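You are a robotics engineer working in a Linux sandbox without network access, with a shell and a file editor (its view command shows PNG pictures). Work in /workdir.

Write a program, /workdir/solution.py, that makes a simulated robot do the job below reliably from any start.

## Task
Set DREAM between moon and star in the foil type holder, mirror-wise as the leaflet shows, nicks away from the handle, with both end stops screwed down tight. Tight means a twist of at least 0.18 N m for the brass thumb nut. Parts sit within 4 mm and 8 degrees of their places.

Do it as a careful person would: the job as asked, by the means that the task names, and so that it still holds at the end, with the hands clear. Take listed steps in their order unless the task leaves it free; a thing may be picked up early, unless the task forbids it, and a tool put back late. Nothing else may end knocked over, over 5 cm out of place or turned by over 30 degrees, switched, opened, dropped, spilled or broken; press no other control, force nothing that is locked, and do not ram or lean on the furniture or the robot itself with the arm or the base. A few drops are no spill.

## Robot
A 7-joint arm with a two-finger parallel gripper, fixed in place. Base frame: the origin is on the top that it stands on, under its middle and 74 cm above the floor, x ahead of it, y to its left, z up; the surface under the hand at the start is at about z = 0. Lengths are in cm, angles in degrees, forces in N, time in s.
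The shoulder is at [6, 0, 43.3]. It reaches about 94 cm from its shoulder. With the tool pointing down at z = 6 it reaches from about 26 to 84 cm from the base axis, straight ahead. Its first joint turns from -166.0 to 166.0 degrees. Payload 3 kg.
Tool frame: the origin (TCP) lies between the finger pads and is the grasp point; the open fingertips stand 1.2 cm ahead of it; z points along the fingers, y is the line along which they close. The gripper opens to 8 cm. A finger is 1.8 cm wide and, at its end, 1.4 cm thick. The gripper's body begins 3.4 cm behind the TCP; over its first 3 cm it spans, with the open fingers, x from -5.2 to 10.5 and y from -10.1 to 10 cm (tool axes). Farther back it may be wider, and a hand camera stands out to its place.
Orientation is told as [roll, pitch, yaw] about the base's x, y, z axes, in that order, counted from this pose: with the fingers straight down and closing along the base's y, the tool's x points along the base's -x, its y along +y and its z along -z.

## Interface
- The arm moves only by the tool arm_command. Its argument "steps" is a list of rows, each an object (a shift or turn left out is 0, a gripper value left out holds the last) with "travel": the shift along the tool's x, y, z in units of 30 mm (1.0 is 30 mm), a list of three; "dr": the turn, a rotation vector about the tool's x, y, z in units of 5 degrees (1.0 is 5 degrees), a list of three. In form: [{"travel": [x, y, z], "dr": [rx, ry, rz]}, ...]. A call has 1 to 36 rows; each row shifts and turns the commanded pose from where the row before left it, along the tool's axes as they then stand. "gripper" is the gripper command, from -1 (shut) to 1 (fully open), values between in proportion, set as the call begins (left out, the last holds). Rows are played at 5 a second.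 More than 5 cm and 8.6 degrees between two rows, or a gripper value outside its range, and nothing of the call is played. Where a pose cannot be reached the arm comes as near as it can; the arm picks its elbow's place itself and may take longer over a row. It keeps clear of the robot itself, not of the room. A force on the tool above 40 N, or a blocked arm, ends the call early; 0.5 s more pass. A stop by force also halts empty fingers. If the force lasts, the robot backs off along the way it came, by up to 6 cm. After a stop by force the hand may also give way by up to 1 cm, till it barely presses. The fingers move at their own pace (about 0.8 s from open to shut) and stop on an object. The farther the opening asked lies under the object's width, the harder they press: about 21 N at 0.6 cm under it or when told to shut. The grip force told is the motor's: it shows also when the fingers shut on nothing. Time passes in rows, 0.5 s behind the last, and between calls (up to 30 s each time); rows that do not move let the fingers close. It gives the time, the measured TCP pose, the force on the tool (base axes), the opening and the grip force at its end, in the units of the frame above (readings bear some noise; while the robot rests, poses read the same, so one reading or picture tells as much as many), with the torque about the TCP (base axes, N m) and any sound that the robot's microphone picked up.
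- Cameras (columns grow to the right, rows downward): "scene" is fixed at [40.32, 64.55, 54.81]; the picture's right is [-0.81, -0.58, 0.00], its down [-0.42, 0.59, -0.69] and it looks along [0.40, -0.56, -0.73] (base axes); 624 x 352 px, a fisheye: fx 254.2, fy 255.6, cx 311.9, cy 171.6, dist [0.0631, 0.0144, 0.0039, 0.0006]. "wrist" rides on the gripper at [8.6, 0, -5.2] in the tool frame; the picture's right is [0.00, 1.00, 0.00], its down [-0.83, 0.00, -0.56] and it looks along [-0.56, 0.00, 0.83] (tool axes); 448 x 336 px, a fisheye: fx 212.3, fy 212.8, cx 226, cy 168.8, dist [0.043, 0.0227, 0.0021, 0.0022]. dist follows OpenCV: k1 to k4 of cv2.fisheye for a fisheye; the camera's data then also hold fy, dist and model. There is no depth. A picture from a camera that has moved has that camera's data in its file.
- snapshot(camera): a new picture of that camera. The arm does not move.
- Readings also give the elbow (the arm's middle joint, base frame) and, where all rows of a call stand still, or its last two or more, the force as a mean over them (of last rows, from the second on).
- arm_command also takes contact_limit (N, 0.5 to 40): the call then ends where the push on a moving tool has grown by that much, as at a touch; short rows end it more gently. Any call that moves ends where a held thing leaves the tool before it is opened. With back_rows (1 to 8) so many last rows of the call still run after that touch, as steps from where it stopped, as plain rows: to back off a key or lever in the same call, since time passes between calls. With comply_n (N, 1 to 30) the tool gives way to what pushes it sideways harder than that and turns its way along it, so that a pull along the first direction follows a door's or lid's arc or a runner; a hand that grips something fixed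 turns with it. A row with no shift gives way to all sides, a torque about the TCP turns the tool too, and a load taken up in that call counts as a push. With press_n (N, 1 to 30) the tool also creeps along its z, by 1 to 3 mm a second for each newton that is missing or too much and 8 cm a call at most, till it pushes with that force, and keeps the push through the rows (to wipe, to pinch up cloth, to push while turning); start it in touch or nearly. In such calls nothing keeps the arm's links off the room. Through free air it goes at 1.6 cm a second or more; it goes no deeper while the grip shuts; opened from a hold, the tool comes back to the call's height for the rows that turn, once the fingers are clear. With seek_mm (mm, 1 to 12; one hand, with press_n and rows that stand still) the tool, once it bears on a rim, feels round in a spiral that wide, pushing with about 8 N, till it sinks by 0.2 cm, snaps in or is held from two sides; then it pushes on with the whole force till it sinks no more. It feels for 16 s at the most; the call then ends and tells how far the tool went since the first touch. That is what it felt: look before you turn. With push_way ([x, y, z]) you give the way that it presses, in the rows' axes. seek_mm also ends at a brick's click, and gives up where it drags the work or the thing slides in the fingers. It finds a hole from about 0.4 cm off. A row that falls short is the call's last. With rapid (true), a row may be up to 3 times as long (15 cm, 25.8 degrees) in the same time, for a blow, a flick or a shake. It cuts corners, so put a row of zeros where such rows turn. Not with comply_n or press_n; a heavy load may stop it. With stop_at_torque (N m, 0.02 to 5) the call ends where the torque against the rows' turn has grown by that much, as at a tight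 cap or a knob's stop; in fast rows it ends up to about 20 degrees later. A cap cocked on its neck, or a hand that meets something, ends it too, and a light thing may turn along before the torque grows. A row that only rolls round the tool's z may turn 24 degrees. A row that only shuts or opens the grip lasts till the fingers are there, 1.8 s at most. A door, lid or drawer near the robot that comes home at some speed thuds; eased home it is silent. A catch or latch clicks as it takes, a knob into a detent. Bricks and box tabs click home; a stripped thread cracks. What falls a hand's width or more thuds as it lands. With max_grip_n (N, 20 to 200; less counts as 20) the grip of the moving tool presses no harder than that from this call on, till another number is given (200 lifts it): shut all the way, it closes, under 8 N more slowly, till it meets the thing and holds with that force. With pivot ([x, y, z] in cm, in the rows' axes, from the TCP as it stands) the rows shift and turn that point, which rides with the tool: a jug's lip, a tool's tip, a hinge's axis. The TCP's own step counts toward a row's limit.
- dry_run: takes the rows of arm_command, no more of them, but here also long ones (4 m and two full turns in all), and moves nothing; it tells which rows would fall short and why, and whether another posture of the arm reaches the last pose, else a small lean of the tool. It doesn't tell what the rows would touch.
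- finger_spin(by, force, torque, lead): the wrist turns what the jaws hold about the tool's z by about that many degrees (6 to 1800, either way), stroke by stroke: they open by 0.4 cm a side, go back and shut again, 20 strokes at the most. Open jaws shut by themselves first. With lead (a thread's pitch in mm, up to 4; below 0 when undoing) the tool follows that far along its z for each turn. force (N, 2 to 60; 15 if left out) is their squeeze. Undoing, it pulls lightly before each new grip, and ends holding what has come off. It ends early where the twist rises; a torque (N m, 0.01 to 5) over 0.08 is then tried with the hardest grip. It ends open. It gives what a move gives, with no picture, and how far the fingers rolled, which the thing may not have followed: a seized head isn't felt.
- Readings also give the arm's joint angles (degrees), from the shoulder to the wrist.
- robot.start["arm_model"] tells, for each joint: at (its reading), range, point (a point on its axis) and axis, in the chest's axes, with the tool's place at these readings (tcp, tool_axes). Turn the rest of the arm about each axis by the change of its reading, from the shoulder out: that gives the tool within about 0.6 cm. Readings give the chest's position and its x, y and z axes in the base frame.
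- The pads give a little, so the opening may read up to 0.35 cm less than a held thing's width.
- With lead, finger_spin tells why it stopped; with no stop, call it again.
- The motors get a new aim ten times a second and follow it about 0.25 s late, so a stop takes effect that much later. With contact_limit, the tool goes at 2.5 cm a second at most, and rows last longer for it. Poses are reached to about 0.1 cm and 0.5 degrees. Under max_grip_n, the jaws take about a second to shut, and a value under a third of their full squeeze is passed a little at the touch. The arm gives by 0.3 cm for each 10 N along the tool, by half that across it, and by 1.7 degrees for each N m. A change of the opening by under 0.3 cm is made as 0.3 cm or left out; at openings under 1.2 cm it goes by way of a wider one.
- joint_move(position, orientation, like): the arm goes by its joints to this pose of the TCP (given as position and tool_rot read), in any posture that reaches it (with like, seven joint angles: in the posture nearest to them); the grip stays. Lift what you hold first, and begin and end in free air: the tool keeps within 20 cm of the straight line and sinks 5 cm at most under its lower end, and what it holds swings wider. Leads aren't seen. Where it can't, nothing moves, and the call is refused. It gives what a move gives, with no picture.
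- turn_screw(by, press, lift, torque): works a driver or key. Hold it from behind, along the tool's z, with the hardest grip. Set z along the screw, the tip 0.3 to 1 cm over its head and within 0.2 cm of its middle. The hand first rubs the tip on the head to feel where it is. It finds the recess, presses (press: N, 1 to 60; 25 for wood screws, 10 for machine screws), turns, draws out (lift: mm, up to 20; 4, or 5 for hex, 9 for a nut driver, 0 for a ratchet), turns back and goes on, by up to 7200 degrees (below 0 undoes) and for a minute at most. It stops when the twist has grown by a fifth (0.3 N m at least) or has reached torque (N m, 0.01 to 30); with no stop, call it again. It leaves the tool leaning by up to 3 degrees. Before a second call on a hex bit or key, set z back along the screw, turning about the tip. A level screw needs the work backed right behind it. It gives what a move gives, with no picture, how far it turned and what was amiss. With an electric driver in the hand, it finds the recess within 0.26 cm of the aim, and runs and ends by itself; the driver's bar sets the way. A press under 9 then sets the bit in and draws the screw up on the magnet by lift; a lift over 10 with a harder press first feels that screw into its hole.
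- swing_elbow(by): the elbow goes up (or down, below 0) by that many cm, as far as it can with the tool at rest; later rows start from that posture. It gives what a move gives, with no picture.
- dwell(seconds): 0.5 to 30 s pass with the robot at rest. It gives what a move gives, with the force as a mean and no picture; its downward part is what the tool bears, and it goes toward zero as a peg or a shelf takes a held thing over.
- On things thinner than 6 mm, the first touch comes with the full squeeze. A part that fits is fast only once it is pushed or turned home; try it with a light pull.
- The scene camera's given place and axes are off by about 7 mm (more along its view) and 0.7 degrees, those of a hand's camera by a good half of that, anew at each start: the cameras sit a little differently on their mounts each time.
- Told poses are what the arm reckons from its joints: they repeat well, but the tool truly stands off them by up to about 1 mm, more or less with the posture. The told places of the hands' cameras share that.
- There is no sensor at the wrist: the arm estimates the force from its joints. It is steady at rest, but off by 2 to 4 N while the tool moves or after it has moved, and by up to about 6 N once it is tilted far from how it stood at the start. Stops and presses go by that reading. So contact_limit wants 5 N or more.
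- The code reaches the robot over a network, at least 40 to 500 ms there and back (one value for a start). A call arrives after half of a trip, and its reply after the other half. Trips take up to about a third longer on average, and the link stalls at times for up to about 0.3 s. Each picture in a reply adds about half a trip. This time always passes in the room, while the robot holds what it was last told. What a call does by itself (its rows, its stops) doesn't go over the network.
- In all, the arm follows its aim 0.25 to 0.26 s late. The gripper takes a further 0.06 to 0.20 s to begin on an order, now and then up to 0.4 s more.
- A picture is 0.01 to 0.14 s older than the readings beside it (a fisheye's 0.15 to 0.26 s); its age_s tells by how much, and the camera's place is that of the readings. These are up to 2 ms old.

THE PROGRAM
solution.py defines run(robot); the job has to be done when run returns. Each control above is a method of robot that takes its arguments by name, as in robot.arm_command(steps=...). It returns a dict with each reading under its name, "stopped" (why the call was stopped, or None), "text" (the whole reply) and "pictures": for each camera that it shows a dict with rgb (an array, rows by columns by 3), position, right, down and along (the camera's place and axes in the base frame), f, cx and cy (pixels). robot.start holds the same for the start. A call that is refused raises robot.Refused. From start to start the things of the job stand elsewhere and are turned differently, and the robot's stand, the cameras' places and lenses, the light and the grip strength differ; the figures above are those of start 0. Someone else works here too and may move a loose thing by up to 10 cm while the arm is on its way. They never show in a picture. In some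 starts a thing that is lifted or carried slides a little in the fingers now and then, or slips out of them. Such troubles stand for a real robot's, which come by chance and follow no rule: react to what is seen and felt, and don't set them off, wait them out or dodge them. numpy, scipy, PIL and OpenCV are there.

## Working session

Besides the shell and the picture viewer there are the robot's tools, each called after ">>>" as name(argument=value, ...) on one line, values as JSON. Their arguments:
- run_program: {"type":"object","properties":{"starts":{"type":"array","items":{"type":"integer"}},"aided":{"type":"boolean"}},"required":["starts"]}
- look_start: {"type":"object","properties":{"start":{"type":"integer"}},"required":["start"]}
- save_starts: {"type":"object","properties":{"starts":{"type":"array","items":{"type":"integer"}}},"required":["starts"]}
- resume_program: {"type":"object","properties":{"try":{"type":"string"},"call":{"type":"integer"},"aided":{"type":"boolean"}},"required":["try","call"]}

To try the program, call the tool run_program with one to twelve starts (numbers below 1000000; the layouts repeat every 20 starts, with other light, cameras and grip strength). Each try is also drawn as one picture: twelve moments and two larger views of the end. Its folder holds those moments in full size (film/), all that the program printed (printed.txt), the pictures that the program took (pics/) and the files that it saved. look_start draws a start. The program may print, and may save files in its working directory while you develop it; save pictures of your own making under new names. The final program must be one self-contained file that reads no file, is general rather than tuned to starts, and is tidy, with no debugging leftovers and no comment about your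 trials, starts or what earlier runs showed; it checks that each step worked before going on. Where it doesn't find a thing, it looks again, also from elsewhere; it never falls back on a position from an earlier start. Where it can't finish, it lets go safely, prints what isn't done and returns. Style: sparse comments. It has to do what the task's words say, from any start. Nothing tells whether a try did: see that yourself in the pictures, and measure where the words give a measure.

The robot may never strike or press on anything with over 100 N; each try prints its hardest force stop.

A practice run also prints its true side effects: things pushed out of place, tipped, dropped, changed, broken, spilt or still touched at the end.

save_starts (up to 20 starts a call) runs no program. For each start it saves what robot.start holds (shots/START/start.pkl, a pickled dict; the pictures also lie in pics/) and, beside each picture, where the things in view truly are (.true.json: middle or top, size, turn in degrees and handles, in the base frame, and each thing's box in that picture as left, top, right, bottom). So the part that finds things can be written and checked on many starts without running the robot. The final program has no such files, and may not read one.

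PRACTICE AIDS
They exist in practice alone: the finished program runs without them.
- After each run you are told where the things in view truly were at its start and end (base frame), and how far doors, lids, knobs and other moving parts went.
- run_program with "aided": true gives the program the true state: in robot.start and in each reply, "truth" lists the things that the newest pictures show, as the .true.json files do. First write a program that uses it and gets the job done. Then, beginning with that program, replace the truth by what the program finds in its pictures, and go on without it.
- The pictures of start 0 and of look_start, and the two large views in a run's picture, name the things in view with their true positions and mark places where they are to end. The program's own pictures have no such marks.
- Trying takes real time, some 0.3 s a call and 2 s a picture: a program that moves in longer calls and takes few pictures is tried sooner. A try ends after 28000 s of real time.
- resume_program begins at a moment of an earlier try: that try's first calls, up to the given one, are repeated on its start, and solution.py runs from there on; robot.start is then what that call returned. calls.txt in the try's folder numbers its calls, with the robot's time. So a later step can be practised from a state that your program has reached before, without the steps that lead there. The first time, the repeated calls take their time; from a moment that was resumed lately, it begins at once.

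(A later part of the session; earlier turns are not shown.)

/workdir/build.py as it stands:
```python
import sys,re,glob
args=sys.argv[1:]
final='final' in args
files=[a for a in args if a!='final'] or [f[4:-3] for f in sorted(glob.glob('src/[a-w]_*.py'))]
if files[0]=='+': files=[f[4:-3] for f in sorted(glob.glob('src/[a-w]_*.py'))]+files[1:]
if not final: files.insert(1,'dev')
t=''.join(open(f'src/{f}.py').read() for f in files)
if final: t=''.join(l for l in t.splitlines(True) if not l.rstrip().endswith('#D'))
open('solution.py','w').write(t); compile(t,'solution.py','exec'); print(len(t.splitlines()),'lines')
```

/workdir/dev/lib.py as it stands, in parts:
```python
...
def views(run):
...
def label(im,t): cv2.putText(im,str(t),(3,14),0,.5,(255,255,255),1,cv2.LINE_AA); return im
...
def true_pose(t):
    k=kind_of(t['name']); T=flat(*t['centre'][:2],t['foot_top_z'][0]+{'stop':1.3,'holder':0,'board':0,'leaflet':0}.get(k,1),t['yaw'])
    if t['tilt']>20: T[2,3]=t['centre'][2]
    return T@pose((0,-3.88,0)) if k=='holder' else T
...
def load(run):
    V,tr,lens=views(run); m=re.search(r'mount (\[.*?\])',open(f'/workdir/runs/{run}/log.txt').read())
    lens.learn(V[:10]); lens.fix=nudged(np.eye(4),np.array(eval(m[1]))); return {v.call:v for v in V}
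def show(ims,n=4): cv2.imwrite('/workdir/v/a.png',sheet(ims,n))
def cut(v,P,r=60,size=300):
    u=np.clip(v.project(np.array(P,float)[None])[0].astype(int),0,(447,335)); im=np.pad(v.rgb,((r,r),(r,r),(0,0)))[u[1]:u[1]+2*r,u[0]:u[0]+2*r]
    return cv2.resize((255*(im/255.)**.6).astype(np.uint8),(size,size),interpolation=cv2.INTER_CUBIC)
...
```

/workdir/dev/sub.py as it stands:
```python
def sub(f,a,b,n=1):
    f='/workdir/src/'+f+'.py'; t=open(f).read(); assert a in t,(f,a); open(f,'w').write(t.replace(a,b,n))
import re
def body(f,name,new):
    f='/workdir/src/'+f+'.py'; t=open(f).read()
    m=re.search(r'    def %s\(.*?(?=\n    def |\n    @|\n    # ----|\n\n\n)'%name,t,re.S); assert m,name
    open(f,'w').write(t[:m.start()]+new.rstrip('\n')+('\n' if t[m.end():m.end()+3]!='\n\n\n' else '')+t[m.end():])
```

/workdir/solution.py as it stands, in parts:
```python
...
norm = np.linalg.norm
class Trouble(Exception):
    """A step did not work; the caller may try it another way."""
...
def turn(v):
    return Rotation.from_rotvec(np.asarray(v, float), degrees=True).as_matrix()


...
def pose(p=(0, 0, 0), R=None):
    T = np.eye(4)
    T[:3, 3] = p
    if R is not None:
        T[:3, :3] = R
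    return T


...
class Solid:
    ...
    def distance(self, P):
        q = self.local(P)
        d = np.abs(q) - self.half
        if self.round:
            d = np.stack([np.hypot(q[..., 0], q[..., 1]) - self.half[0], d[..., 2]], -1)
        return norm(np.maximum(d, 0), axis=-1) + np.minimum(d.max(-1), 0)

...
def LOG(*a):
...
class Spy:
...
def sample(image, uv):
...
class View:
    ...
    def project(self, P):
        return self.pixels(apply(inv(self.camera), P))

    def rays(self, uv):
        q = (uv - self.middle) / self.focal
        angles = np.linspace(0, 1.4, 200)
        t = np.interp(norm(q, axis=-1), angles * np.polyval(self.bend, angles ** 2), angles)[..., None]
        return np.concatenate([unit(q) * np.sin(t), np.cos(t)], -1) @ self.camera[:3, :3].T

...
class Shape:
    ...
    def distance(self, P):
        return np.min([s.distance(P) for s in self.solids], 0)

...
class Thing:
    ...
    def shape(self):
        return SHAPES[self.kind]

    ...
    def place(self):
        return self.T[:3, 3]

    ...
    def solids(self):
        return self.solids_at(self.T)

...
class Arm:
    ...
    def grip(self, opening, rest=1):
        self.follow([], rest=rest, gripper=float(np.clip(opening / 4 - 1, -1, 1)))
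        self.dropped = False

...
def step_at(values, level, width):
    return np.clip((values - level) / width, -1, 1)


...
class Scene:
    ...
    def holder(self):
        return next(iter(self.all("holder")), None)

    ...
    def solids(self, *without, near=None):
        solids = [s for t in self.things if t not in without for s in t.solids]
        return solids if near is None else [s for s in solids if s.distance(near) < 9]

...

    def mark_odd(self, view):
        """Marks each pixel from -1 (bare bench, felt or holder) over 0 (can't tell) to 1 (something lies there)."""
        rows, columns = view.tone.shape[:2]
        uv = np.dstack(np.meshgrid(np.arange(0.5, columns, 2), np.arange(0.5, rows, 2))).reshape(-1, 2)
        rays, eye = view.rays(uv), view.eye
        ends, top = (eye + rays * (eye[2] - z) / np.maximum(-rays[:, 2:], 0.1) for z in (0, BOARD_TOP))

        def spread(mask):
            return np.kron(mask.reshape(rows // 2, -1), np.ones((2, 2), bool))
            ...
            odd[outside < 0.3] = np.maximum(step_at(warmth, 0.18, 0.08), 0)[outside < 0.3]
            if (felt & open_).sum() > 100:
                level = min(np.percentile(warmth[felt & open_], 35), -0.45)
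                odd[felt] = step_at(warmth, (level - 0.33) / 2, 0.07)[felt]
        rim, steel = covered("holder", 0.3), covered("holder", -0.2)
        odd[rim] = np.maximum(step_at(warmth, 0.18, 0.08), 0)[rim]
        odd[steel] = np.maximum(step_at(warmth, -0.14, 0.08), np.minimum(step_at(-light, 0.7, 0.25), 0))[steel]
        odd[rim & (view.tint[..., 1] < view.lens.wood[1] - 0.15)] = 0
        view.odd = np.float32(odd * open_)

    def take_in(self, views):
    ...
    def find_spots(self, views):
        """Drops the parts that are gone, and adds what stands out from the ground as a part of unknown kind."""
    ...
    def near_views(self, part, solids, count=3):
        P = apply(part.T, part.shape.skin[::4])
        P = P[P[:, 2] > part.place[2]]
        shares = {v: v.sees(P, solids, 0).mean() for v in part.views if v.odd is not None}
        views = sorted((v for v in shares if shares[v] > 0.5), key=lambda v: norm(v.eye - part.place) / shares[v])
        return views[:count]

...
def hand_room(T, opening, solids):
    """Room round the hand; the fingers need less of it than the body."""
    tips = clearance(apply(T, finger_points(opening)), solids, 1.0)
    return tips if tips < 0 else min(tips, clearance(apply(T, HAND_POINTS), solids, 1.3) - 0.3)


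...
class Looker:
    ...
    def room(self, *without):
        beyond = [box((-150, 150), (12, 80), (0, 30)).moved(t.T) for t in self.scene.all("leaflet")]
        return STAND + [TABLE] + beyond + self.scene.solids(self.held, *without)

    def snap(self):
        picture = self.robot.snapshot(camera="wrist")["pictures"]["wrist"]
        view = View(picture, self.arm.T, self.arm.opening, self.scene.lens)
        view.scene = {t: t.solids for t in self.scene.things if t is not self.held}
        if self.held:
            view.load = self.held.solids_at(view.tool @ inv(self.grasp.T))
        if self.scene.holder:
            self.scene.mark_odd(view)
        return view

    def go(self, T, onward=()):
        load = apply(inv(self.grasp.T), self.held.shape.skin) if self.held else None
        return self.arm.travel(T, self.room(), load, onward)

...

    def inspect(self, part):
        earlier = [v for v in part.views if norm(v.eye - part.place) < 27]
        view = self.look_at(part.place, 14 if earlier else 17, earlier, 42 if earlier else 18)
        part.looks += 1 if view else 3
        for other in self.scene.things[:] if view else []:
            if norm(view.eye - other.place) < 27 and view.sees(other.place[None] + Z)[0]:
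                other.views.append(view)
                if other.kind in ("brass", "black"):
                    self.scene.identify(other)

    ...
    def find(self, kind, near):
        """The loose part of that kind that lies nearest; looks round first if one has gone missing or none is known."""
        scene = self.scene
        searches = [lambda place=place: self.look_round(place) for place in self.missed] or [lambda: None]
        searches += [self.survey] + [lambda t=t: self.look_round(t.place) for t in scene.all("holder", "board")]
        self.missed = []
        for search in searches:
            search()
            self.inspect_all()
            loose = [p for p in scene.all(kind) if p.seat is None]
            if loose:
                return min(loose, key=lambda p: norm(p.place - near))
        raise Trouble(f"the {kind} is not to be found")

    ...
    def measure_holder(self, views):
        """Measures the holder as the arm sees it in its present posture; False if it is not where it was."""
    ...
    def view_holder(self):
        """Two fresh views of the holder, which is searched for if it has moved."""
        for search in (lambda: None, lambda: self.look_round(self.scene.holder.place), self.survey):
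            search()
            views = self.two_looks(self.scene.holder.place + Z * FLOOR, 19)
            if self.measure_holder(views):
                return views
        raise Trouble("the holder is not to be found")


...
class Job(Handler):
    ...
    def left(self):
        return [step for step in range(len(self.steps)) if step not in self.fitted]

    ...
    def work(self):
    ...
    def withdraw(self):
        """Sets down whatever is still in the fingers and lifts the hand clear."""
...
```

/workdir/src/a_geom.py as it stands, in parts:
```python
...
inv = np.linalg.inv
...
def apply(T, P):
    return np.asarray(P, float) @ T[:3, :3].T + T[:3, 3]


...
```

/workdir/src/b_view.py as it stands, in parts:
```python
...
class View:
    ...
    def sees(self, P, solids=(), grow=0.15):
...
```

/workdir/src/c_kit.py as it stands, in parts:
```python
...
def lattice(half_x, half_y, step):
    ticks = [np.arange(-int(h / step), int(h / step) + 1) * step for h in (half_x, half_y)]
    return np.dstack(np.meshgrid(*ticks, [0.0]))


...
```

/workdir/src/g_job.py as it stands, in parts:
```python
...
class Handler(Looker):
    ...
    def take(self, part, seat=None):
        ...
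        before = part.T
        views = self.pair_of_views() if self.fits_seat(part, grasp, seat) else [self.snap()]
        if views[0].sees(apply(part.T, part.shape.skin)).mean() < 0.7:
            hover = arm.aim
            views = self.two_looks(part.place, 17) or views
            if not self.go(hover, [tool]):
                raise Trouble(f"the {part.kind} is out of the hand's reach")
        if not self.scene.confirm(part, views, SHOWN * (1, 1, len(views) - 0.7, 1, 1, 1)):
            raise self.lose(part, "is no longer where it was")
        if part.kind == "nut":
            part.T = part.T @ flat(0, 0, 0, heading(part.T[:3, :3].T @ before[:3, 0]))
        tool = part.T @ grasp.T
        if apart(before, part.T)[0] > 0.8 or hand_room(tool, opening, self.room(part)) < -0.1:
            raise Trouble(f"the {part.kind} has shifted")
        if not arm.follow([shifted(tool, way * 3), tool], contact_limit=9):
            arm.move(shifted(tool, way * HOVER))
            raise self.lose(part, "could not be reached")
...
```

View /workdir/v/a.png

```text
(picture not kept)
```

```bash
cd /workdir && for d in runs/01[5-9]_* runs/020_*; do [ -f $d/log.txt ] && awk -v d=${d#runs/} '/ take /{k=$3} /  grip /{split($1,g,"|")} /left the tool/&&/ mv /{split($1,c,"|"); l=$0; sub(/.*in row /,"",l); sub(/:.*/,"",l); printf "%s %s +%d calls row %s/%s goal %s\n", d,k,c[1]-g[1],l,$3,$4}' $d/log.txt; done; sed -n 1,135p src/b_view.py
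```

```text
015_start107 stop +4 calls row 13/24 goal [52.36,26.12,6.61]
015_start107 E +4 calls row 6/13 goal [43.97,26.12,8.7]
018_start103 stop +4 calls row 5/27 goal [20.53,32.29,6.33]
018_start106 stop +4 calls row 6/10 goal [38.56,29.97,6.3]
018_start106 moon +2 calls row 4/4 goal [-6.28,25.34,7.28]
018_start107 stop +4 calls row 7/21 goal [52.23,26.11,6.3]
018_start114 stop +2 calls row 4/4 goal [14.8,39.89,5.98]
018_start114 nut +4 calls row 20/22 goal [13.36,40.05,6.3]
018_start114 A +4 calls row 13/17 goal [29.67,29.86,8.37]
018_start114 A +4 calls row 18/21 goal [16.36,38.61,6.7]
018_start114 A +4 calls row 13/25 goal [15.98,39.19,6.47]
018_start114 E +4 calls row 7/10 goal [29.36,27.77,8.43]
019_start103 nut +4 calls row 5/15 goal [16.82,33.68,7.35]
019_start113 stop +4 calls row 18/33 goal [20.38,32.28,6.21]
019_start113 D +2 calls row 4/4 goal [63.43,34.5,7.87]
020_start103 M +4 calls row 8/13 goal [25.63,32.22,8.41]
020_start119 R +2 calls row 4/4 goal [-7.65,27.03,7.74]
020_start119 R +4 calls row 22/25 goal [43.21,9.54,6.2]
020_start119 R +4 calls row 6/10 goal [32.31,31.26,8.4]
# ---------------------------------------------------------------- pictures and edge fitting

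def nudged(T, step):
    """T shifted and turned along the axes of the frame that it is given in."""
    return pose(T[:3, 3] + step[:3], turn(step[3:]) @ T[:3, :3])


def offset(T, origin):
    return np.r_[T[:3, 3] - origin[:3, 3], turn_of(T[:3, :3] @ origin[:3, :3].T)]


def sample(image, uv):
    shape = uv.shape[:-1]
    uv = uv.reshape(-1, 2)
    count = len(uv)
    padded = np.zeros((-(-max(count, 1) // 256) * 256, 2), np.float32)
    padded[:count] = uv
    out = cv2.remap(image, padded.reshape(-1, 256, 2), None, cv2.INTER_LINEAR, borderMode=cv2.BORDER_REPLICATE)
    return out.reshape(len(padded), *image.shape[2:])[:count].reshape(*shape, *image.shape[2:])


class Lens:
    """What the hand camera's pictures share: how it truly sits on its mount, and the tint of the bench."""

    def __init__(self):
        self.fix = np.eye(4)
        self.wood = self.fingers = None

    def learn(self, views):
        tints = np.vstack([v.tint[:200:3, 40:-40:3].reshape(-1, 3) for v in views])
        counts, levels = np.histogram(tints[:, 0], np.arange(0.1, 1.0, 0.01))
        level = levels[ndimage.gaussian_filter1d(counts.astype(float), 2).argmax()]
        self.wood = np.median(tints[np.abs(tints[:, 0] - level) < 0.05], 0)
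        self.fingers = copy.copy(views[0])
        self.fingers.tone, self.fingers.robot = np.median([v.tone for v in views], 0), []
        self.fix = pose(self.find_fingers(self.fingers))

    @staticmethod
    def find_fingers(view):
        """The shift of the camera that brings the fingertips onto their dark outline in the view."""
        P, D, _ = Fingertips().edges(inv(view.told) @ view.tool, None)
        across = unit(view.pixels(P + 0.01 * D) - view.pixels(P))[:, ::-1] * (2.5, -2.5)
        light = cv2.GaussianBlur(view.tone.mean(-1), (0, 0), 1.2)
        shifts = (lattice(1.3, 1.3, 0.08)[:, :, None] + np.arange(-3.6, 3.6, 0.15)[:, None] * Z).reshape(-1, 1, 3)
        uv = view.pixels(P - shifts)
        rise = sample(light, uv + across) - sample(light, uv - across)
        return shifts[np.minimum(rise, 0.8).mean(1).argmax(), 0]


class View:
    def __init__(self, picture, tool, opening, lens):
        self.lens, self.tool = lens, tool
        self.told = pose(picture["position"], np.column_stack([picture[k] for k in ("right", "down", "along")]))
        self.focal = np.array([picture["f"], picture.get("fy", picture["f"])])
        self.middle = np.array([picture["cx"], picture["cy"]]) - 0.5
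        self.bend = np.r_[1, picture["dist"]][::-1]
        self.rgb = np.asarray(picture["rgb"])
        self.tone = np.log(self.rgb.astype(np.float32) + 12)
        soft = cv2.GaussianBlur(self.tone, (0, 0), 0.8)
        self.tint = soft @ np.float32([[1, -0.5, 0], [0, 1, 1], [-1, -0.5, 0]])
        self.odd = None
        self.robot = [s.moved(tool) for s in fingers(opening) + HAND[:1]] + STAND
        self.load = []
        self.scene = {}

    def others(self, thing):
        return [s for t, solids in self.scene.items() if t is not thing for s in solids]

    @property
    def camera(self):
        return self.told @ self.lens.fix

    @property
    def eye(self):
        return self.camera[:3, 3]

    @property
    def warmth(self):
        """Red over blue, against the bench: brass is above 0, steel about -0.35, felt about -0.6."""
        return self.tint[..., 0] - self.lens.wood[0]

    def pixels(self, Q):
        r = np.hypot(Q[..., 0], Q[..., 1]) + 1e-9
        t = np.arctan2(r, Q[..., 2])
        return self.middle + self.focal * Q[..., :2] * (t * np.polyval(self.bend, t * t) / r)[..., None]

    def project(self, P):
        return self.pixels(apply(inv(self.camera), P))

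    def rays(self, uv):
        q = (uv - self.middle) / self.focal
        angles = np.linspace(0, 1.4, 200)
        t = np.interp(norm(q, axis=-1), angles * np.polyval(self.bend, angles ** 2), angles)[..., None]
        return np.concatenate([unit(q) * np.sin(t), np.cos(t)], -1) @ self.camera[:3, :3].T

    def frames(self, uv, rim=3):
        size = np.array(self.rgb.shape[1::-1])
        return ((uv > rim) & (uv < size - 1 - rim)).all(-1) & (norm((uv - self.middle) / self.focal, axis=-1) < 1.1)

    def sees(self, P, solids=(), grow=0.15):
        seen = self.frames(self.project(P))
        eye = self.eye
        if seen.any():
            centre = P[seen].mean(0)
            radius = norm(P[seen] - centre, axis=1).max()
            way = centre - eye
            for s in [*self.robot, *self.load, *solids]:
                d = s.T[:3, 3] - eye
                miss = norm(d - way * np.clip(d @ way / (way @ way), 0, 1))
                if miss < radius + norm(s.half + grow):
                    seen[seen] = ~s.hides(eye, P[seen], grow)
        return seen


BRIGHTER, WARMER = np.ones(3) / 3, X - Z


class Shape:
    """A body made of solids, with points along its edges and along its marks (outline, height, facing)."""

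    def __init__(self, solids, marks=(), step=0.2, plain=(), channel=BRIGHTER):
        self.solids, self.step, self.plain, self.channel = [*solids, *plain], step, plain, channel
        self.marks = [self.traced(*mark) for mark in marks]
        P, D = map(np.vstack, zip(np.zeros((2, 0, 3)), *[self.borders(s) for s in solids]))
        u = unit(np.cross(D, np.where(np.abs(D[:, 2:]) > 0.9, X, Z)))
        v = np.cross(D, u)
        filled = sum(self.distance(P + 0.02 * (np.cos(a) * u + np.sin(a) * v)) < 0
                     for a in np.radians(np.arange(22.5, 360, 45)))
        self.P, self.D = P[filled % 4 > 0], D[filled % 4 > 0]
        self.skin = np.vstack([s.surface(max(0.5, step)) for s in self.solids])
        self.hull = np.vstack([self.skin] + [points for points, _, _ in self.marks])

    def distance(self, P):
        return np.min([s.distance(P) for s in self.solids], 0)
```

```bash
cd /workdir/dev && cat > e2.py <<'EOF'
from sub import *
sub('e_scene','def mark_odd(self, view):','def mark_odd(self, view):')
sub('e_scene','''        view.odd = np.float32(odd * open_)
''','''        if view.twin:
            changed = np.maximum(step_at(view.change(norm(eye - self.holder.place)), 0.15, 0.15), 0)
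            odd[rim] = np.maximum(odd, np.minimum(step_at(-light, 0.65, 0.15), changed))[rim]
        view.odd = np.float32(odd * open_)
''')
sub('b_view','        self.odd = None\n','        self.odd = self.twin = None\n')
sub('b_view','''    def frames(self, uv, rim=3):
''','''    def change(self, distance):
        """How much each pixel's brightness differs from the twin view, taken earlier from the same place."""
        rows, columns = self.tone.shape[:2]
        P = self.eye + distance * self.rays(np.dstack(np.meshgrid(np.arange(columns), np.arange(rows))))
        gain = self.tint[..., 2] - sample(self.twin.tint, self.twin.project(P))[..., 2]
        return ndimage.grey_opening(np.abs(gain - np.median(gain)), 3)

    def frames(self, uv, rim=3):
''')
sub('e_scene','key=lambda v: norm(v.eye - part.place) / shares[v])','key=lambda v: (not v.twin, norm(v.eye - part.place) / shares[v]))')
sub('g_job','def snap(self):','def snap(self, twin=None):')
sub('g_job','''        view.scene = {t: t.solids for t in self.scene.things if t is not self.held}
''','''        view.scene, view.twin = {t: t.solids for t in self.scene.things if t is not self.held}, twin
''')
sub('g_job','''    def inspect(self, part):
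''','''    def look_for_change(self):
        """Repeats the last looks at the holder: a black part on its steel shows only by comparison."""
        if views := [self.snap(twin) for twin in self.scene.holder.views[-2:] if self.go(twin.tool)]:
            self.scene.find_spots(views)

    def inspect(self, part):
''')
sub('g_job','''        searches += [self.survey] +''','''        if kind == "stop" and self.missed:
            near_holder = scene.holder.solids[0].distance(self.missed[0] * (1, 1, 0)) < 8
            searches.insert(0 if near_holder else len(searches), self.look_for_change)
        searches += [self.survey] +''')
sub('g_job','''            if self.measure_holder(views):
                return views
''','''            if self.measure_holder(views):
                self.scene.holder.views = views
                return views
''')
EOF
python3 e2.py; cat > ../src/x_drop.py <<'EOF'


class DropJob(Job):
    plan = {'stop': 4}
    last = 2

    def bring_over(self, seat):
        key = self.held.kind
        if self.plan.get(key, 0) <= 0 or (key in ('stop', 'nut') and self.plan[key] == self.first[key] // 2 and not any(p.kind == key for p in self.fitted.values())):
            return super().bring_over(seat)
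        for _ in range(12):
            x, y, yaw = self.rng.uniform(-1, 1, 3) * (13, 3, 35)
            tool = self.scene.holder.T @ pose((x, y, 5.8 if key in ('stop', 'nut') else 7.2), turn(Z * yaw) @ seat[:3, :3]) @ self.grasp.T
            if hand_room(tool, 6, self.room()) > 0.9 and self.go(tool):
                break
        self.plan[key] -= 1
        LOG('DROP', key, x, y, yaw)
        self.arm.grip(4.5, rest=4)
        self.arm.dropped = True
        raise Trouble('dropped on purpose')


def run(robot):
    robot = Spy(robot)
    job = DropJob(robot)
    job.first = dict(job.plan)
    job.rng = np.random.default_rng(int(np.asarray(robot.start['pictures']['wrist']['rgb']).sum()))
    job.steps = job.steps[:job.last]
    job.put_holder_back = lambda: None
    try:
        job.work()
    except Trouble as trouble:
        print('Not done', job.left(), trouble)
    job.withdraw()
EOF
cd .. && python3 build.py + x_drop && cp solution.py /tmp/drop_solution.py && sed -i "s/elif w\[1\] in('dry','drag','POSTURE')/elif w[1] in('dry','drag','POSTURE','DROP')/" dev/sm
```

```text
2160 lines
```

>>> run_program(starts=[122,137,138,128,129,131], aided=true)

```text
start 122: the program ran to its end; ended at 1046 s after 644 calls; force stops 1, the hardest at 40 N; side effects: none; picture: runs/021_start122/film.png
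truly, at the start (base frame, cm): foil type holder middle [33.0, 30.0, 1.7], turned 0.0 degrees; star ornament middle [70.5, 15.5, 1.2], turned 172.0 degrees; brass letter m middle [-1.2, 32.8, 2.4], turned 176.0 degrees; brass letter a middle [62.7, 21.0, 2.4], turned -1.0 degrees; brass letter e middle [5.8, 32.0, 2.4], turned -1.0 degrees; brass letter r middle [-5.4, 26.6, 2.4], turned -13.0 degrees; brass letter d middle [72.6, 28.6, 2.4], turned -79.0 degrees; moon ornament middle [1.5, 25.8, 2.4], turned 80.0 degrees; black end stop middle [-3.1, 39.8, 2.5], turned 86.0 degrees; black end stop middle [64.5, 35.7, 2.5], turned 80.0 degrees; brass thumb nut middle [-9.5, 42.0, 1.0], turned 93.0 degrees; brass thumb nut middle [63.2, 47.6, 1.0], turned 126.0 degrees; foil type leaflet middle [38.2, 56.6, 13.3], turned -1.0 degrees; brass letter k middle [8.5, 24.9, 2.4], turned -7.0 degrees; first type board middle [2.4, 33.2, 0.6], turned -7.0 degrees
truly, at the end (base frame, cm): foil type holder middle [35.1, 32.5, 1.7], turned 1.0 degrees; star ornament middle [70.5, 15.5, 1.2], turned 172.0 degrees; brass letter m middle [-1.2, 32.8, 2.4], turned 176.0 degrees; brass letter a middle [62.7, 21.0, 2.4], turned -1.0 degrees; brass letter e middle [5.8, 32.0, 2.4], turned -1.0 degrees; brass letter r middle [-5.4, 26.6, 2.4], turned -13.0 degrees; brass letter d middle [72.6, 28.6, 2.4], turned -79.0 degrees; moon ornament middle [1.5, 25.8, 2.4], turned 80.0 degrees; black end stop middle [46.2, 28.8, 2.3], turned 1.0 degrees; black end stop middle [25.7, 26.9, 0.9], turned 84.0 degrees; brass thumb nut middle [-9.5, 42.0, 1.0], turned 93.0 degrees; brass thumb nut middle [63.2, 47.6, 1.0], turned 126.0 degrees; brass letter k middle [8.5, 24.9, 2.4], turned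 -7.0 degrees; first type board middle [2.4, 33.2, 0.6], turned -7.0 degrees; foil type leaflet middle [38.2, 56.6, 13.3], turned -1.0 degrees
Not done [1] the arm stopped on its way (out of reach)

start 137: the program ran to its end; ended at 1287 s after 1096 calls; force stops 0; side effects: none; picture: runs/021_start137/film.png
truly, at the start (base frame, cm): foil type holder middle [43.0, 30.0, 1.7], turned 0.0 degrees; star ornament middle [86.7, 19.0, 1.2], turned -38.0 degrees; brass letter m middle [6.7, 30.8, 2.4], turned 176.0 degrees; brass letter a middle [67.1, 25.1, 2.4], turned -8.0 degrees; brass letter e middle [13.6, 30.0, 2.4], turned -1.0 degrees; brass letter r middle [2.4, 24.6, 2.4], turned -13.0 degrees; brass letter d middle [74.2, 29.7, 2.4], turned -179.0 degrees; moon ornament middle [9.4, 23.8, 2.4], turned 80.0 degrees; black end stop middle [6.3, 38.7, 2.5], turned -7.0 degrees; black end stop middle [69.9, 39.5, 2.5], turned -2.0 degrees; brass thumb nut middle [10.7, 47.5, 1.0], turned 98.0 degrees; brass thumb nut middle [61.7, 28.5, 1.2], turned -115.0 degrees; dollar coin middle [18.0, 79.0, 18.1], turned -90.0 degrees; foil type leaflet middle [42.7, 57.5, 13.3], turned 4.0 degrees; dollar coin middle [18.0, 85.0, 18.1], turned -90.0 degrees; first type board middle [10.2, 31.2, 0.6], turned -7.0 degrees
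truly, at the end (base frame, cm): foil type holder middle [43.0, 30.0, 1.7], turned 0.0 degrees; star ornament middle [86.7, 19.0, 1.2], turned -38.0 degrees; brass letter m middle [6.7, 30.8, 2.4], turned 176.0 degrees; brass letter a middle [67.1, 25.1, 2.4], turned -8.0 degrees; brass letter e middle [13.6, 30.0, 2.4], turned -1.0 degrees; brass letter r middle [2.4, 24.6, 2.4], turned -13.0 degrees; brass letter d middle [74.2, 29.7, 2.4], turned -179.0 degrees; moon ornament middle [9.4, 23.8, 2.4], turned 80.0 degrees; black end stop middle [42.8, 10.2, 1.3], turned -40.0 degrees; black end stop middle [54.1, 26.4, 2.3], turned 53.0 degrees; brass thumb nut middle [10.7, 47.5, 1.0], turned 98.0 degrees; brass thumb nut middle [61.7, 28.5, 1.2], turned -115.0 degrees; brass letter k middle [16.3, 23.0, 2.4], turned -7.0 degrees; brass letter p middle [74.1, 24.8, 2.4], turned -5.0 degrees; brass letter l middle [70.9, 31.7, 2.4], turned -179.0 degrees; first type board middle [10.2, 31.2, 0.6], turned -7.0 degrees
Not done [0, 1] dropped on purpose

start 138: the program ran to its end; ended at 1518 s after 896 calls; force stops 0; side effects: none; picture: runs/021_start138/film.png
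truly, at the start (base frame, cm): foil type holder middle [43.0, 30.0, 1.7], turned 0.0 degrees; star ornament middle [61.6, 20.7, 1.3], turned 89.0 degrees; brass letter m middle [11.3, 30.3, 2.4], turned -177.0 degrees; brass letter a middle [68.8, 23.4, 2.4], turned 4.0 degrees; brass letter e middle [19.1, 31.1, 2.4], turned -101.0 degrees; brass letter r middle [7.9, 23.6, 2.4], turned -6.0 degrees; brass letter d middle [78.0, 30.0, 2.4], turned -91.0 degrees; moon ornament middle [14.9, 23.6, 2.4], turned 87.0 degrees; black end stop middle [7.4, 39.3, 2.5], turned -150.0 degrees; black end stop middle [68.5, 38.1, 2.5], turned 10.0 degrees; brass thumb nut middle [14.5, 48.5, 1.0], turned 132.0 degrees; brass thumb nut middle [83.2, 30.1, 2.2], turned 141.0 degrees; foil type leaflet middle [42.0, 60.2, 13.3], turned 0.0 degrees; brass letter l middle [71.1, 30.6, 2.4], turned -167.0 degrees; brass letter k middle [21.9, 23.7, 2.4], turned 0.0 degrees; second type board middle [74.4, 32.0, 0.6], turned 10.0 degrees
truly, at the end (base frame, cm): foil type holder middle [43.0, 30.0, 1.7], turned 0.0 degrees; star ornament middle [61.6, 20.7, 1.3], turned 89.0 degrees; brass letter m middle [11.3, 30.3, 2.4], turned -177.0 degrees; brass letter a middle [68.8, 23.4, 2.4], turned 4.0 degrees; brass letter e middle [19.1, 31.1, 2.4], turned -101.0 degrees; brass letter r middle [7.9, 23.6, 2.4], turned -6.0 degrees; brass letter d middle [78.0, 30.0, 2.4], turned -91.0 degrees; moon ornament middle [14.9, 23.6, 2.4], turned 87.0 degrees; black end stop middle [47.5, 27.5, 4.5], turned -21.0 degrees; black end stop middle [48.5, 24.2, 4.5], turned -22.0 degrees; brass thumb nut middle [14.5, 48.5, 1.0], turned 132.0 degrees; brass thumb nut middle [83.2, 30.1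, 2.2], turned 141.0 degrees; first type board middle [14.8, 31.1, 0.6], turned 0.0 degrees; brass letter k middle [21.9, 23.7, 2.4], turned 0.0 degrees; foil type leaflet middle [42.0, 60.2, 13.3], turned 0.0 degrees
Not done [0, 1] the stop is not to be found

start 128: the program ran to its end; ended at 1863 s after 1043 calls; force stops 0; side effects: none; picture: runs/021_start128/film.png
truly, at the start (base frame, cm): foil type holder middle [33.0, 30.0, 1.7], turned 0.0 degrees; star ornament middle [63.2, 17.3, 1.2], turned -87.0 degrees; brass letter m middle [-3.2, 30.7, 2.4], turned 179.0 degrees; brass letter a middle [57.0, 25.5, 2.4], turned -6.0 degrees; brass letter e middle [2.4, 31.2, 2.4], turned -104.0 degrees; brass letter r middle [-7.1, 24.3, 2.4], turned -10.0 degrees; brass letter d middle [67.5, 32.2, 2.4], turned -84.0 degrees; moon ornament middle [-0.1, 23.8, 2.4], turned 83.0 degrees; black end stop middle [-6.1, 40.1, 2.5], turned 114.0 degrees; black end stop middle [59.2, 40.0, 2.5], turned 0.0 degrees; brass thumb nut middle [-2.6, 48.5, 1.0], turned -154.0 degrees; brass thumb nut middle [77.8, 43.7, 1.0], turned -71.0 degrees; brass letter p middle [64.0, 25.5, 2.4], turned -3.0 degrees; brass letter l middle [60.5, 32.2, 2.4], turned -177.0 degrees; second type board middle [64.0, 33.0, 0.6], turned 0.0 degrees
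truly, at the end (base frame, cm): foil type holder middle [35.6, 32.9, 1.7], turned 0.0 degrees; brass letter m middle [-3.2, 30.7, 2.4], turned 179.0 degrees; brass letter e middle [2.4, 31.2, 2.4], turned -104.0 degrees; brass letter r middle [-7.1, 24.3, 2.4], turned -10.0 degrees; moon ornament middle [-0.1, 23.8, 2.4], turned 83.0 degrees; black end stop middle [46.6, 28.9, 2.3], turned 0.0 degrees; black end stop middle [35.7, 31.6, 4.5], turned 26.0 degrees; brass thumb nut middle [-2.6, 48.5, 1.0], turned -154.0 degrees; brass thumb nut middle [77.8, 43.7, 1.0], turned -71.0 degrees; foil type leaflet middle [36.2, 60.0, 13.3], turned 0.0 degrees; second type board middle [64.0, 33.0, 0.6], turned 0.0 degrees; brass letter k middle [6.9, 23.4, 2.4], turned -4.0 degrees
Not done [1] the stop is not to be found

start 129: the program ran to its end; ended at 288 s after 134 calls; force stops 0; side effects: none; picture: runs/021_start129/film.png
truly, at the start (base frame, cm): foil type holder middle [33.0, 30.0, 1.7], turned 0.0 degrees; star ornament middle [56.0, 19.1, 1.2], turned -33.0 degrees; brass letter m middle [-3.6, 32.9, 2.4], turned -179.0 degrees; brass letter a middle [57.7, 26.0, 2.4], turned -9.0 degrees; brass letter e middle [3.4, 32.7, 2.4], turned 4.0 degrees; brass letter r middle [-7.3, 26.3, 2.4], turned -8.0 degrees; brass letter d middle [68.5, 32.2, 2.4], turned -87.0 degrees; moon ornament middle [-0.3, 26.1, 2.4], turned 85.0 degrees; black end stop middle [-7.2, 41.7, 2.5], turned -174.0 degrees; black end stop middle [60.6, 40.4, 2.5], turned -3.0 degrees; brass thumb nut middle [3.4, 40.9, 2.2], turned 64.0 degrees; brass thumb nut middle [76.4, 36.7, 2.2], turned 15.0 degrees; brass letter p middle [64.7, 25.6, 2.4],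 turned -6.0 degrees; brass letter l middle [61.5, 32.5, 2.4], turned -180.0 degrees; second type board middle [65.1, 33.1, 0.6], turned -3.0 degrees
truly, at the end (base frame, cm): foil type holder middle [35.7, 32.9, 1.7], turned 0.0 degrees; star ornament middle [56.0, 19.1, 1.2], turned -33.0 degrees; brass letter m middle [-3.6, 32.9, 2.4], turned -179.0 degrees; brass letter a middle [60.5, 27.1, 2.4], turned -12.0 degrees; brass letter e middle [3.4, 32.7, 2.4], turned 4.0 degrees; brass letter r middle [-7.3, 26.3, 2.4], turned -8.0 degrees; brass letter d middle [68.5, 32.2, 2.4], turned -87.0 degrees; moon ornament middle [-0.3, 26.1, 2.4], turned 85.0 degrees; black end stop middle [-7.2, 41.7, 2.5], turned -174.0 degrees; black end stop middle [26.8, 29.1, 3.3], turned -2.0 degrees; brass thumb nut middle [3.4, 40.9, 2.2], turned 64.0 degrees; brass thumb nut middle [76.4, 36.7, 2.2], turned 15.0 degrees; brass letter p middle [64.7, 25.6, 2.4], turned -6.0 degrees; brass letter l middle [61.5, 32.5, 2.4], turned -180.0 degrees; second type board middle [65.1, 33.1, 0.6], turned -3.0 degrees
Not done [0, 1] the stop is out of the hand's reach

start 131: the program ran to its end; ended at 2890 s after 1600 calls; force stops 1, the hardest at 60 N; side effects: none; picture: runs/021_start131/film.png
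truly, at the start (base frame, cm): foil type holder middle [28.0, 30.0, 1.7], turned 0.0 degrees; star ornament middle [69.3, 19.7, 2.4], turned 67.0 degrees; brass letter m middle [-9.0, 32.1, 2.4], turned -179.0 degrees; brass letter a middle [52.9, 20.9, 2.4], turned 0.0 degrees; brass letter e middle [-3.4, 31.2, 2.4], turned -57.0 degrees; brass letter r middle [-12.8, 25.5, 2.4], turned -8.0 degrees; brass letter d middle [59.9, 29.5, 2.4], turned 69.0 degrees; moon ornament middle [-5.8, 25.2, 2.4], turned 85.0 degrees; black end stop middle [-12.6, 41.3, 2.5], turned 101.0 degrees; black end stop middle [53.5, 35.6, 2.5], turned 6.0 degrees; brass thumb nut middle [-3.3, 38.1, 2.2], turned 49.0 degrees; brass thumb nut middle [70.8, 41.5, 1.3], turned 94.0 degrees; brass letter p middle [59.9, 21.7, 2.4], turned 3.0 degrees; brass letter l middle [55.7, 28.0, 2.4], turned -171.0 degrees; second type board middle [59.0, 29.1, 0.6], turned 6.0 degrees
truly, at the end (base frame, cm): foil type holder middle [30.0, 34.9, 1.7], turned -9.0 degrees; star ornament middle [69.3, 19.7, 2.4], turned 67.0 degrees; brass letter m middle [-9.0, 32.1, 2.4], turned -179.0 degrees; brass letter a middle [52.9, 20.9, 2.4], turned 0.0 degrees; brass letter e middle [-3.4, 31.2, 2.4], turned -57.0 degrees; brass letter r middle [-12.8, 25.5, 2.4], turned -8.0 degrees; brass letter d middle [59.9, 29.5, 2.4], turned 69.0 degrees; moon ornament middle [-5.8, 25.2, 2.4], turned 85.0 degrees; black end stop middle [20.2, 34.6, 3.7], turned -9.0 degrees; black end stop middle [40.2, 29.3, 2.3], turned -9.0 degrees; brass thumb nut middle [-3.3, 38.1, 2.2], turned 49.0 degrees; brass thumb nut middle [70.8, 41.5, 1.3], turned 94.0 degrees; brass letter p middle [59.9, 21.7, 2.4],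 turned 3.0 degrees; brass letter l middle [55.7, 28.0, 2.4], turned -171.0 degrees; second type board middle [59.0, 29.1, 0.6], turned 6.0 degrees
Not done [1] the stop is not to be found
```

```bash
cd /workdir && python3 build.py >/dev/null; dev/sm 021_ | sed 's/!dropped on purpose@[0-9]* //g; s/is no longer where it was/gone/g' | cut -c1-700
cat > dev/k2.py <<'EOF'
from lib import *
ims=[]
for run in sorted(glob.glob('/workdir/runs/021_*')):
    run=run.split('/')[-1]
    V=load(run); L=open(f'/workdir/runs/{run}/log.txt').read().splitlines()
    for c in [int(l.split('|')[0]) for l in L if ' DROP ' in l]:
        ks=sorted(k for k in V if k>c)[:2]
        H=true_pose([t for t in V[ks[0]].truth if 'holder' in t['name']][0])
        best=None
        for k in ks:
            for t in V[k].truth:
                if 'end stop' in t['name']:
                    p=apply(inv(H),t['centre'])
                    if abs(p[0])<20 and abs(p[1])<10 and not (abs(p[0]-11)<.3 and abs(p[1])<.3 and p[2]<2.4):
                        s=V[k].sees(np.array(t['centre'])+lattice(2,2,1).reshape(-1,3)).mean()
                        if best is None or s>best[0]: best=(s,k,t,p)
        if best:
            s,k,t,p=best; ims.append(label(np.ascontiguousarray(cut(V[k],t['centre'],65,200)[...,::-1]),f"{run[-3:]}@{k} t{t['tilt']:.0f}"))
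print(t)
show(ims,7)
EOF
cd dev && python3 k2.py
```

```text
021_start122 drag@55 FORCE40@61 DROP@84 !stop is not between fingers@105 DROP@138 dry@177x9 POSTURE@185 dry@186x12 POSTURE@197 dry@198x12 POSTURE@209 dry@210x12 POSTURE@221 dry@222x12 POSTURE@265 dry@266x3 stop@273 dry@275x9 POSTURE@283 !stop is not to be found@359 dry@421 !stop is not to be found@428 dry@490 !stop is not to be found@497x2 dry@627 !arm stopped on its way (out of reach)@629x8
021_start128 drag@56 DROP@85 down@120x2 DROP@156 !stop gone@192 stop@241 !stop is not to be found@305x12
021_start129 drag@61 DROP@90 !stop is out of hand's reach@133x11
021_start131 drag@61 FORCE60@67 drag@78 DROP@107 DROP@149 dry@169x3 POSTURE@173 dry@175x6 POSTURE@234 !stop is not to be found@265x2 dry@376x3 POSTURE@380 !stop is not to be found@414 dry@458x3 POSTURE@462 !stop is not to be found@490 dry@534x3 POSTURE@538 !stop is not to be found@566 dry@610x3 POSTURE@614 stop@663 dry@707x3 POSTURE@711 !stop is not to be found@739 dry@783x3 POSTURE@787 !stop is not to be found@815 dry@859x3 POSTURE@863 !stop is not to be found@891 dry@935x3 POSTURE@939 !stop is not to be found@964 dry@1008x3 POSTURE@1012 !stop is not to be found@1046 dry@1090x3 POSTURE@1094 !stop is not to be found@1122 dry@1166x3 POSTURE@1170 !stop is not to be found@1198 dry@1242x3 POSTUR
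021_start137 DROP@73 DROP@100 B0.9@137 B1.0@144x2 down@157 B0.9@187x2 B1.0@201 B0.9@208x10 down@272 B1.0@299x9 B0.9@354x3 B1.0@372 down@377 B1.0@405x4 B0.9@432 B1.0@439x2 B0.9@451 B1.0@455x2 B0.9@466 B1.0@471 B0.9@476 down@481 B1.0@509 B0.9@516x2 B1.0@525x2 B0.9@536x2 B1.0@547x2 B0.9@561x4 down@581 B0.9@611x2 B1.0@625x9 B0.9@682 B1.0@689 down@694 B0.9@724x13 down@804 B0.9@834 B1.0@841x4 down@867 B0.9@897 B1.0@904x7 B0.9@947 B1.0@951x4 down@974 B1.0@1004x12 B0.9@1084 down@1089
021_start138 DROP@73 DROP@116 !stop is not to be found@230 dry@320x3 POSTURE@324 dry@325x3 !stop is not to be found@330x2 dry@396x6 POSTURE@403 !stop is not to be found@467x2 dry@539x3 POSTURE@543 !stop is not to be found@600 dry@608x3 POSTURE@612 dry@680x3 POSTURE@684 dry@685x3 !stop is not to be found@693x2 dry@765x3 POSTURE@769 !stop is not to be found@826 dry@834x3 POSTURE@838 !stop is not to be found@895
{'name': 'black end stop', 'centre': [47.5, 27.5, 4.5], 'size': [6.4, 2.5, 2.6], 'yaw': -21.0, 'tilt': 0, 'foot_top_z': [3.2, 5.8]}
```

View /workdir/v/a.png

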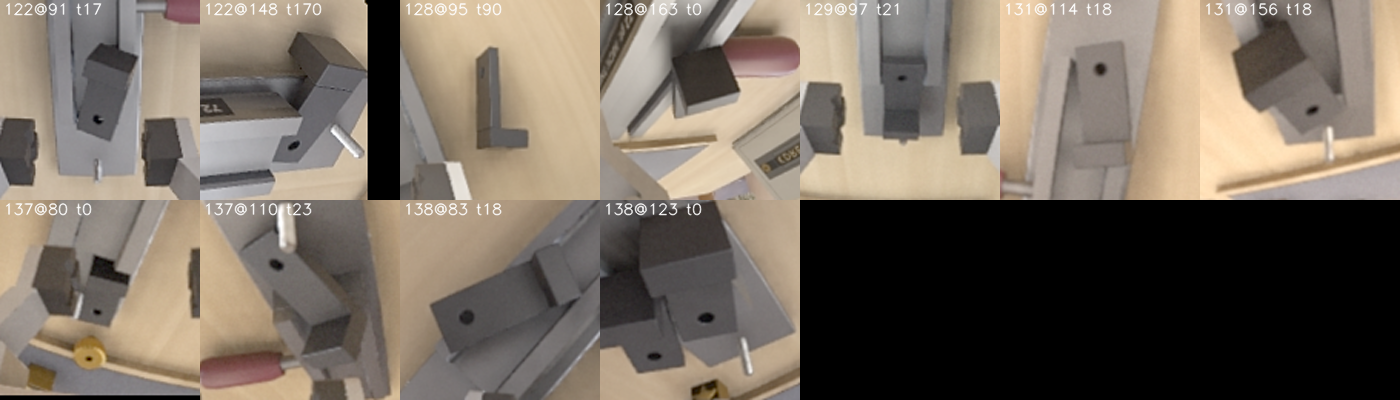

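```bash
cd /workdir && sed -n 136,289p src/b_view.py | grep -v '^$' | sed -n 22,112p; N=8 W=170 dev/lg 021_start129 90 135 '  mv \|  thing\|?\|TROUBLE'; N=7 W=260 dev/lg 021_start122 625 634 xxx;  N=3 W=260 dev/lg 021_start122 176 186 xxx
```

```text
                P.append((np.cos(a) * X + np.sin(a) * Y + end * Z) * s.half)
                D.append(np.cos(a) * Y - np.sin(a) * X)
        else:
            for k, i, j in itertools.product(range(3), (-1, 1), (-1, 1)):
                way, u, v = np.roll(np.eye(3), -k, 0)
                P.append(self.ticks(s.half[k]) * way + (i * u + j * v) * s.half)
                D.append(np.tile(way, (len(P[-1]), 1)))
        return apply(s.T, np.vstack(P)), np.vstack(D) @ s.T[:3, :3].T
    def edges(self, T, eye):
        """Points and directions of the edges that show from eye with the body at T, and which are marks."""
        eye = apply(inv(T), eye)
        P, D = [self.P], [self.D]
        for s in self.solids:
            e = s.local(eye)
            if s.round and s not in self.plain and np.hypot(*e[:2]) > s.half[0] * 1.2:
                for side in (-1, 1):
                    a = np.arctan2(e[1], e[0]) + side * np.arccos(s.half[0] / np.hypot(*e[:2]))
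                    heights = np.linspace(-0.8, 0.8, max(2, int(s.half[2] * 8)))[:, None]
                    P.append(apply(s.T, (np.cos(a) * X + np.sin(a) * Y + heights * Z) * s.half))
                    D.append(np.tile(s.T[:3, 2], (len(heights), 1)))
        bare = sum(map(len, P))
        for points, ways, facing in self.marks:
            if facing * unit(eye - points[0])[2] > 0.2:
                P.append(points)
                D.append(ways)
        P, D = np.vstack(P), np.vstack(D)
        near = P + 0.03 * unit(eye - P)
        shown = ~np.any([s.hides(eye, near, -0.004) for s in self.solids], 0)
        return apply(T, P[shown]), D[shown] @ T[:3, :3].T, np.flatnonzero(shown) >= bare
class Fingertips:
    """The edges of the wide open black fingertips as the hand camera sees them."""
    step, channel = 0.1, BRIGHTER
    LINES = np.array([[(0.88, 4.05, 0.97), (0.88, 4.72, 0.97)], [(0.88, 4.875, 0.8), (0.88, 4.875, -0.25)],
                      [(-0.8, 3.98, 0.63), (-0.4, 3.9, 1.0)]])
    def edges(self, T, eye):
        lines = np.vstack([self.LINES[:, ::-1], self.LINES * (1, -1, 1)])
        P = np.vstack([np.linspace(a, b, 6) for a, b in lines])
        D = np.repeat(unit(lines[:, 0] - lines[:, 1]), 6, 0)
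        return apply(T, P), D @ T[:3, :3].T, np.ones(len(P), bool)
def edge_errors(view, shape, T, reach, solids=()):
    """How far the picture's edges lie from the body's, in pixels, and how that changes with its and the camera's pose."""
    P, D, marked = shape.edges(T, view.eye)
    seen = view.sees(P, solids)
    P, D, marked = P[seen], D[seen], marked[seen]
    C = view.camera
    Q = apply(inv(C), P)
    uv = view.pixels(Q)
    slopes = np.stack([(view.pixels(Q + 0.01 * axis) - uv) * 100 for axis in (X, Y, Z)], -1)
    along = np.einsum("nij,nj->ni", slopes, D @ C[:3, :3])
    share = np.minimum(norm(along, axis=1) * shape.step / 2.5, 1)
    along = unit(along)
    across = along[:, ::-1] * (1, -1)
    span = np.arange(-np.ceil(reach) - 1.5, np.ceil(reach) + 1.6, 0.5)
    spots = uv[:, None, None] + across[:, None, None] * span[:, None, None] + along[:, None, None] * [[-1.2], [0], [1.2]]
    profile = sample(view.tone, spots).mean(2)
    change = profile[:, 3:] - profile[:, :-3]
    light = change.mean(-1)
    contrast = np.sqrt(light ** 2 + 2 * ((change - light[..., None]) ** 2).sum(-1))
    contrast[marked] = np.maximum(change[marked] @ shape.channel, 0)
    share[marked] *= 2
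    span = (span[3:] + span[:-3]) / 2
    peaks = (contrast[:, 1:-1] >= contrast[:, :-2]) & (contrast[:, 1:-1] > contrast[:, 2:])
    merit = peaks * contrast[:, 1:-1] * np.exp(-(span[1:-1] / reach) ** 2)
    n, best = np.arange(len(P)), merit.argmax(1) + 1
    a, b, c = (contrast[n, best + k] for k in (-1, 0, 1))
    error = span[best] + np.clip(0.25 * (c - a) / (2 * b - a - c + 1e-6), -0.25, 0.25)
    sure = np.clip((b - 0.025) / 0.1, 0, 1) * (merit.max(1, initial=0) > 0)
    g = np.einsum("ni,nij->nj", across, slopes)
    by_camera = -np.hstack([g, np.radians(np.cross(Q, g))])
    g = g @ C[:3, :3].T
    by_body = np.hstack([g, np.radians(np.cross(P - T[:3, 3], g))])
    return error, sure, share, by_body, by_camera
FLAT = np.array([1, 1, 0.004, 0.02, 0.02, 15])
LOOSE = np.array([1, 1, 0.3, 6, 6, 15])
WOBBLE = np.diag(1 / np.square([0.04, 0.04, 0.04, 0.1, 0.1, 0.1]))
MOUNT_PLAY = np.array([0.4, 0.4, 1.2, 0.5, 0.5, 0.5])
def normal_equations(error, w, J, by_camera):
    """Least squares terms for one picture, allowing for the arm's small error of place."""
    B = J.T * w @ by_camera
    K = B @ inv(by_camera.T * w @ by_camera + WOBBLE)
    return J.T * w @ J - K @ B.T, (J.T - K @ by_camera.T) @ (w * error)
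def fit(shape, T, views, slack=FLAT, reach=(6, 4, 3, 2, 2), solids=(), origin=None):
    """Moves a body onto the edges in the views; gives its pose and the share of its edges that are found."""
    origin = T if origin is None else origin
    prior = np.diag(1 / np.square(slack)) if np.ndim(slack) == 1 else slack
    for r in reach:
        A, b, found, total = prior.copy(), -prior @ offset(T, origin), 0.0, 3.0
        for view in views:
            error, sure, share, J, by_camera = edge_errors(view, shape, T, r, solids)
            H, g = normal_equations(error, sure * share / (1 + (error / (0.3 * r)) ** 2), J, by_camera)
            A, b = A + H, b + g
90|52 DROP stop -6.01 -1.20 8.47
103|55   id [26.36,28.67,2.3] stop 1.28 1.20 False <[26.55,29.02,1.57] yaw -2.1 up [-0.35,0.01,-0.94]> [23, 19, 14]
103|57   id [21.61,28.96,1.2] nut 0.63 0.62 False <[22.7,29.06,1.28] yaw 24.5 up [0.41,-0.91,-0.0]> [27, 21, 12]
106|59   id [26.36,28.67,2.3] stop 1.13 1.11 False <[26.78,28.99,2.4] yaw -2.4> [23, 19, 14]
106|61   id [21.61,28.96,1.2] nut 0.63 0.62 False <[22.7,29.06,1.28] yaw 24.5 up [0.41,-0.91,-0.0]> [27, 21, 12]
109|63   id [26.36,28.67,2.3] stop 1.13 1.11 False <[26.78,28.99,2.4] yaw -2.4> [23, 19, 14]
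109|65   id [21.61,28.96,1.2] nut 0.63 0.62 False <[22.7,29.06,1.28] yaw 24.5 up [0.41,-0.91,-0.0]> [27, 21, 12]
112|68   id [26.36,28.67,2.3] stop 1.13 1.11 False <[26.78,28.99,2.4] yaw -2.4> [23, 19, 14]
625|239   mv 14 [17.18,27.29,8.58] [-0.12,-0.03,0.01] [0.3, 50.1, 20.4] F [-2.41,0.33,0.7] w 8.00
626|240   id [6.38,25.07,2.4] nut 0.40 0.38 False <[7.75,24.78,2.48] yaw 128.2 up [0.79,0.62,-0.0]> [19, 45]
626|241   id [4.02,25.76,2.4] L 0.72 0.66 False <[3.43,25.92,2.2] yaw 170.2> [20, 47]
626|242   id [10.63,24.9,2.4] L 0.83 0.62 False <[9.62,24.9,2.2] yaw 174.5> [18, 42]
626|243   id [3.79,32.3,2.4] nut 0.43 0.40 False <[4.81,32.02,2.48] yaw 126.5 up [0.8,0.6,-0.0]> [21, 48]
626|243   id [8.05,31.76,2.4] L 0.66 0.52 False <[6.87,32.1,2.2] yaw -168.1> [19, 44]
627|243   dry 11 [7.56,31.76,9.26] row 11 (row  (row 11: the arm would meet the robot's body; short by 0.5 cm and 3.0 degrees; another posture of the arm reaches the last pose)
176|109   id [26.67,25.09,1.2] nut 0.95 0.95 False <[26.0,24.9,1.28] yaw -1.1 up [-0.02,-1.0,0.0]> [18, 28, 14]
176|110   id [25.35,27.75,2.2] stop 0.80 0.63 True <[25.36,27.3,2.45] yaw 73.3 up [0.02,0.02,1.0]> [19, 28, 12]
176|111   id [31.54,39.85,1.2] nut 0.11 0.09 False <[32.65,38.89,1.28] yaw 99.9 up [0.99,0.17,-0.0]> [24, 25, 14]
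```

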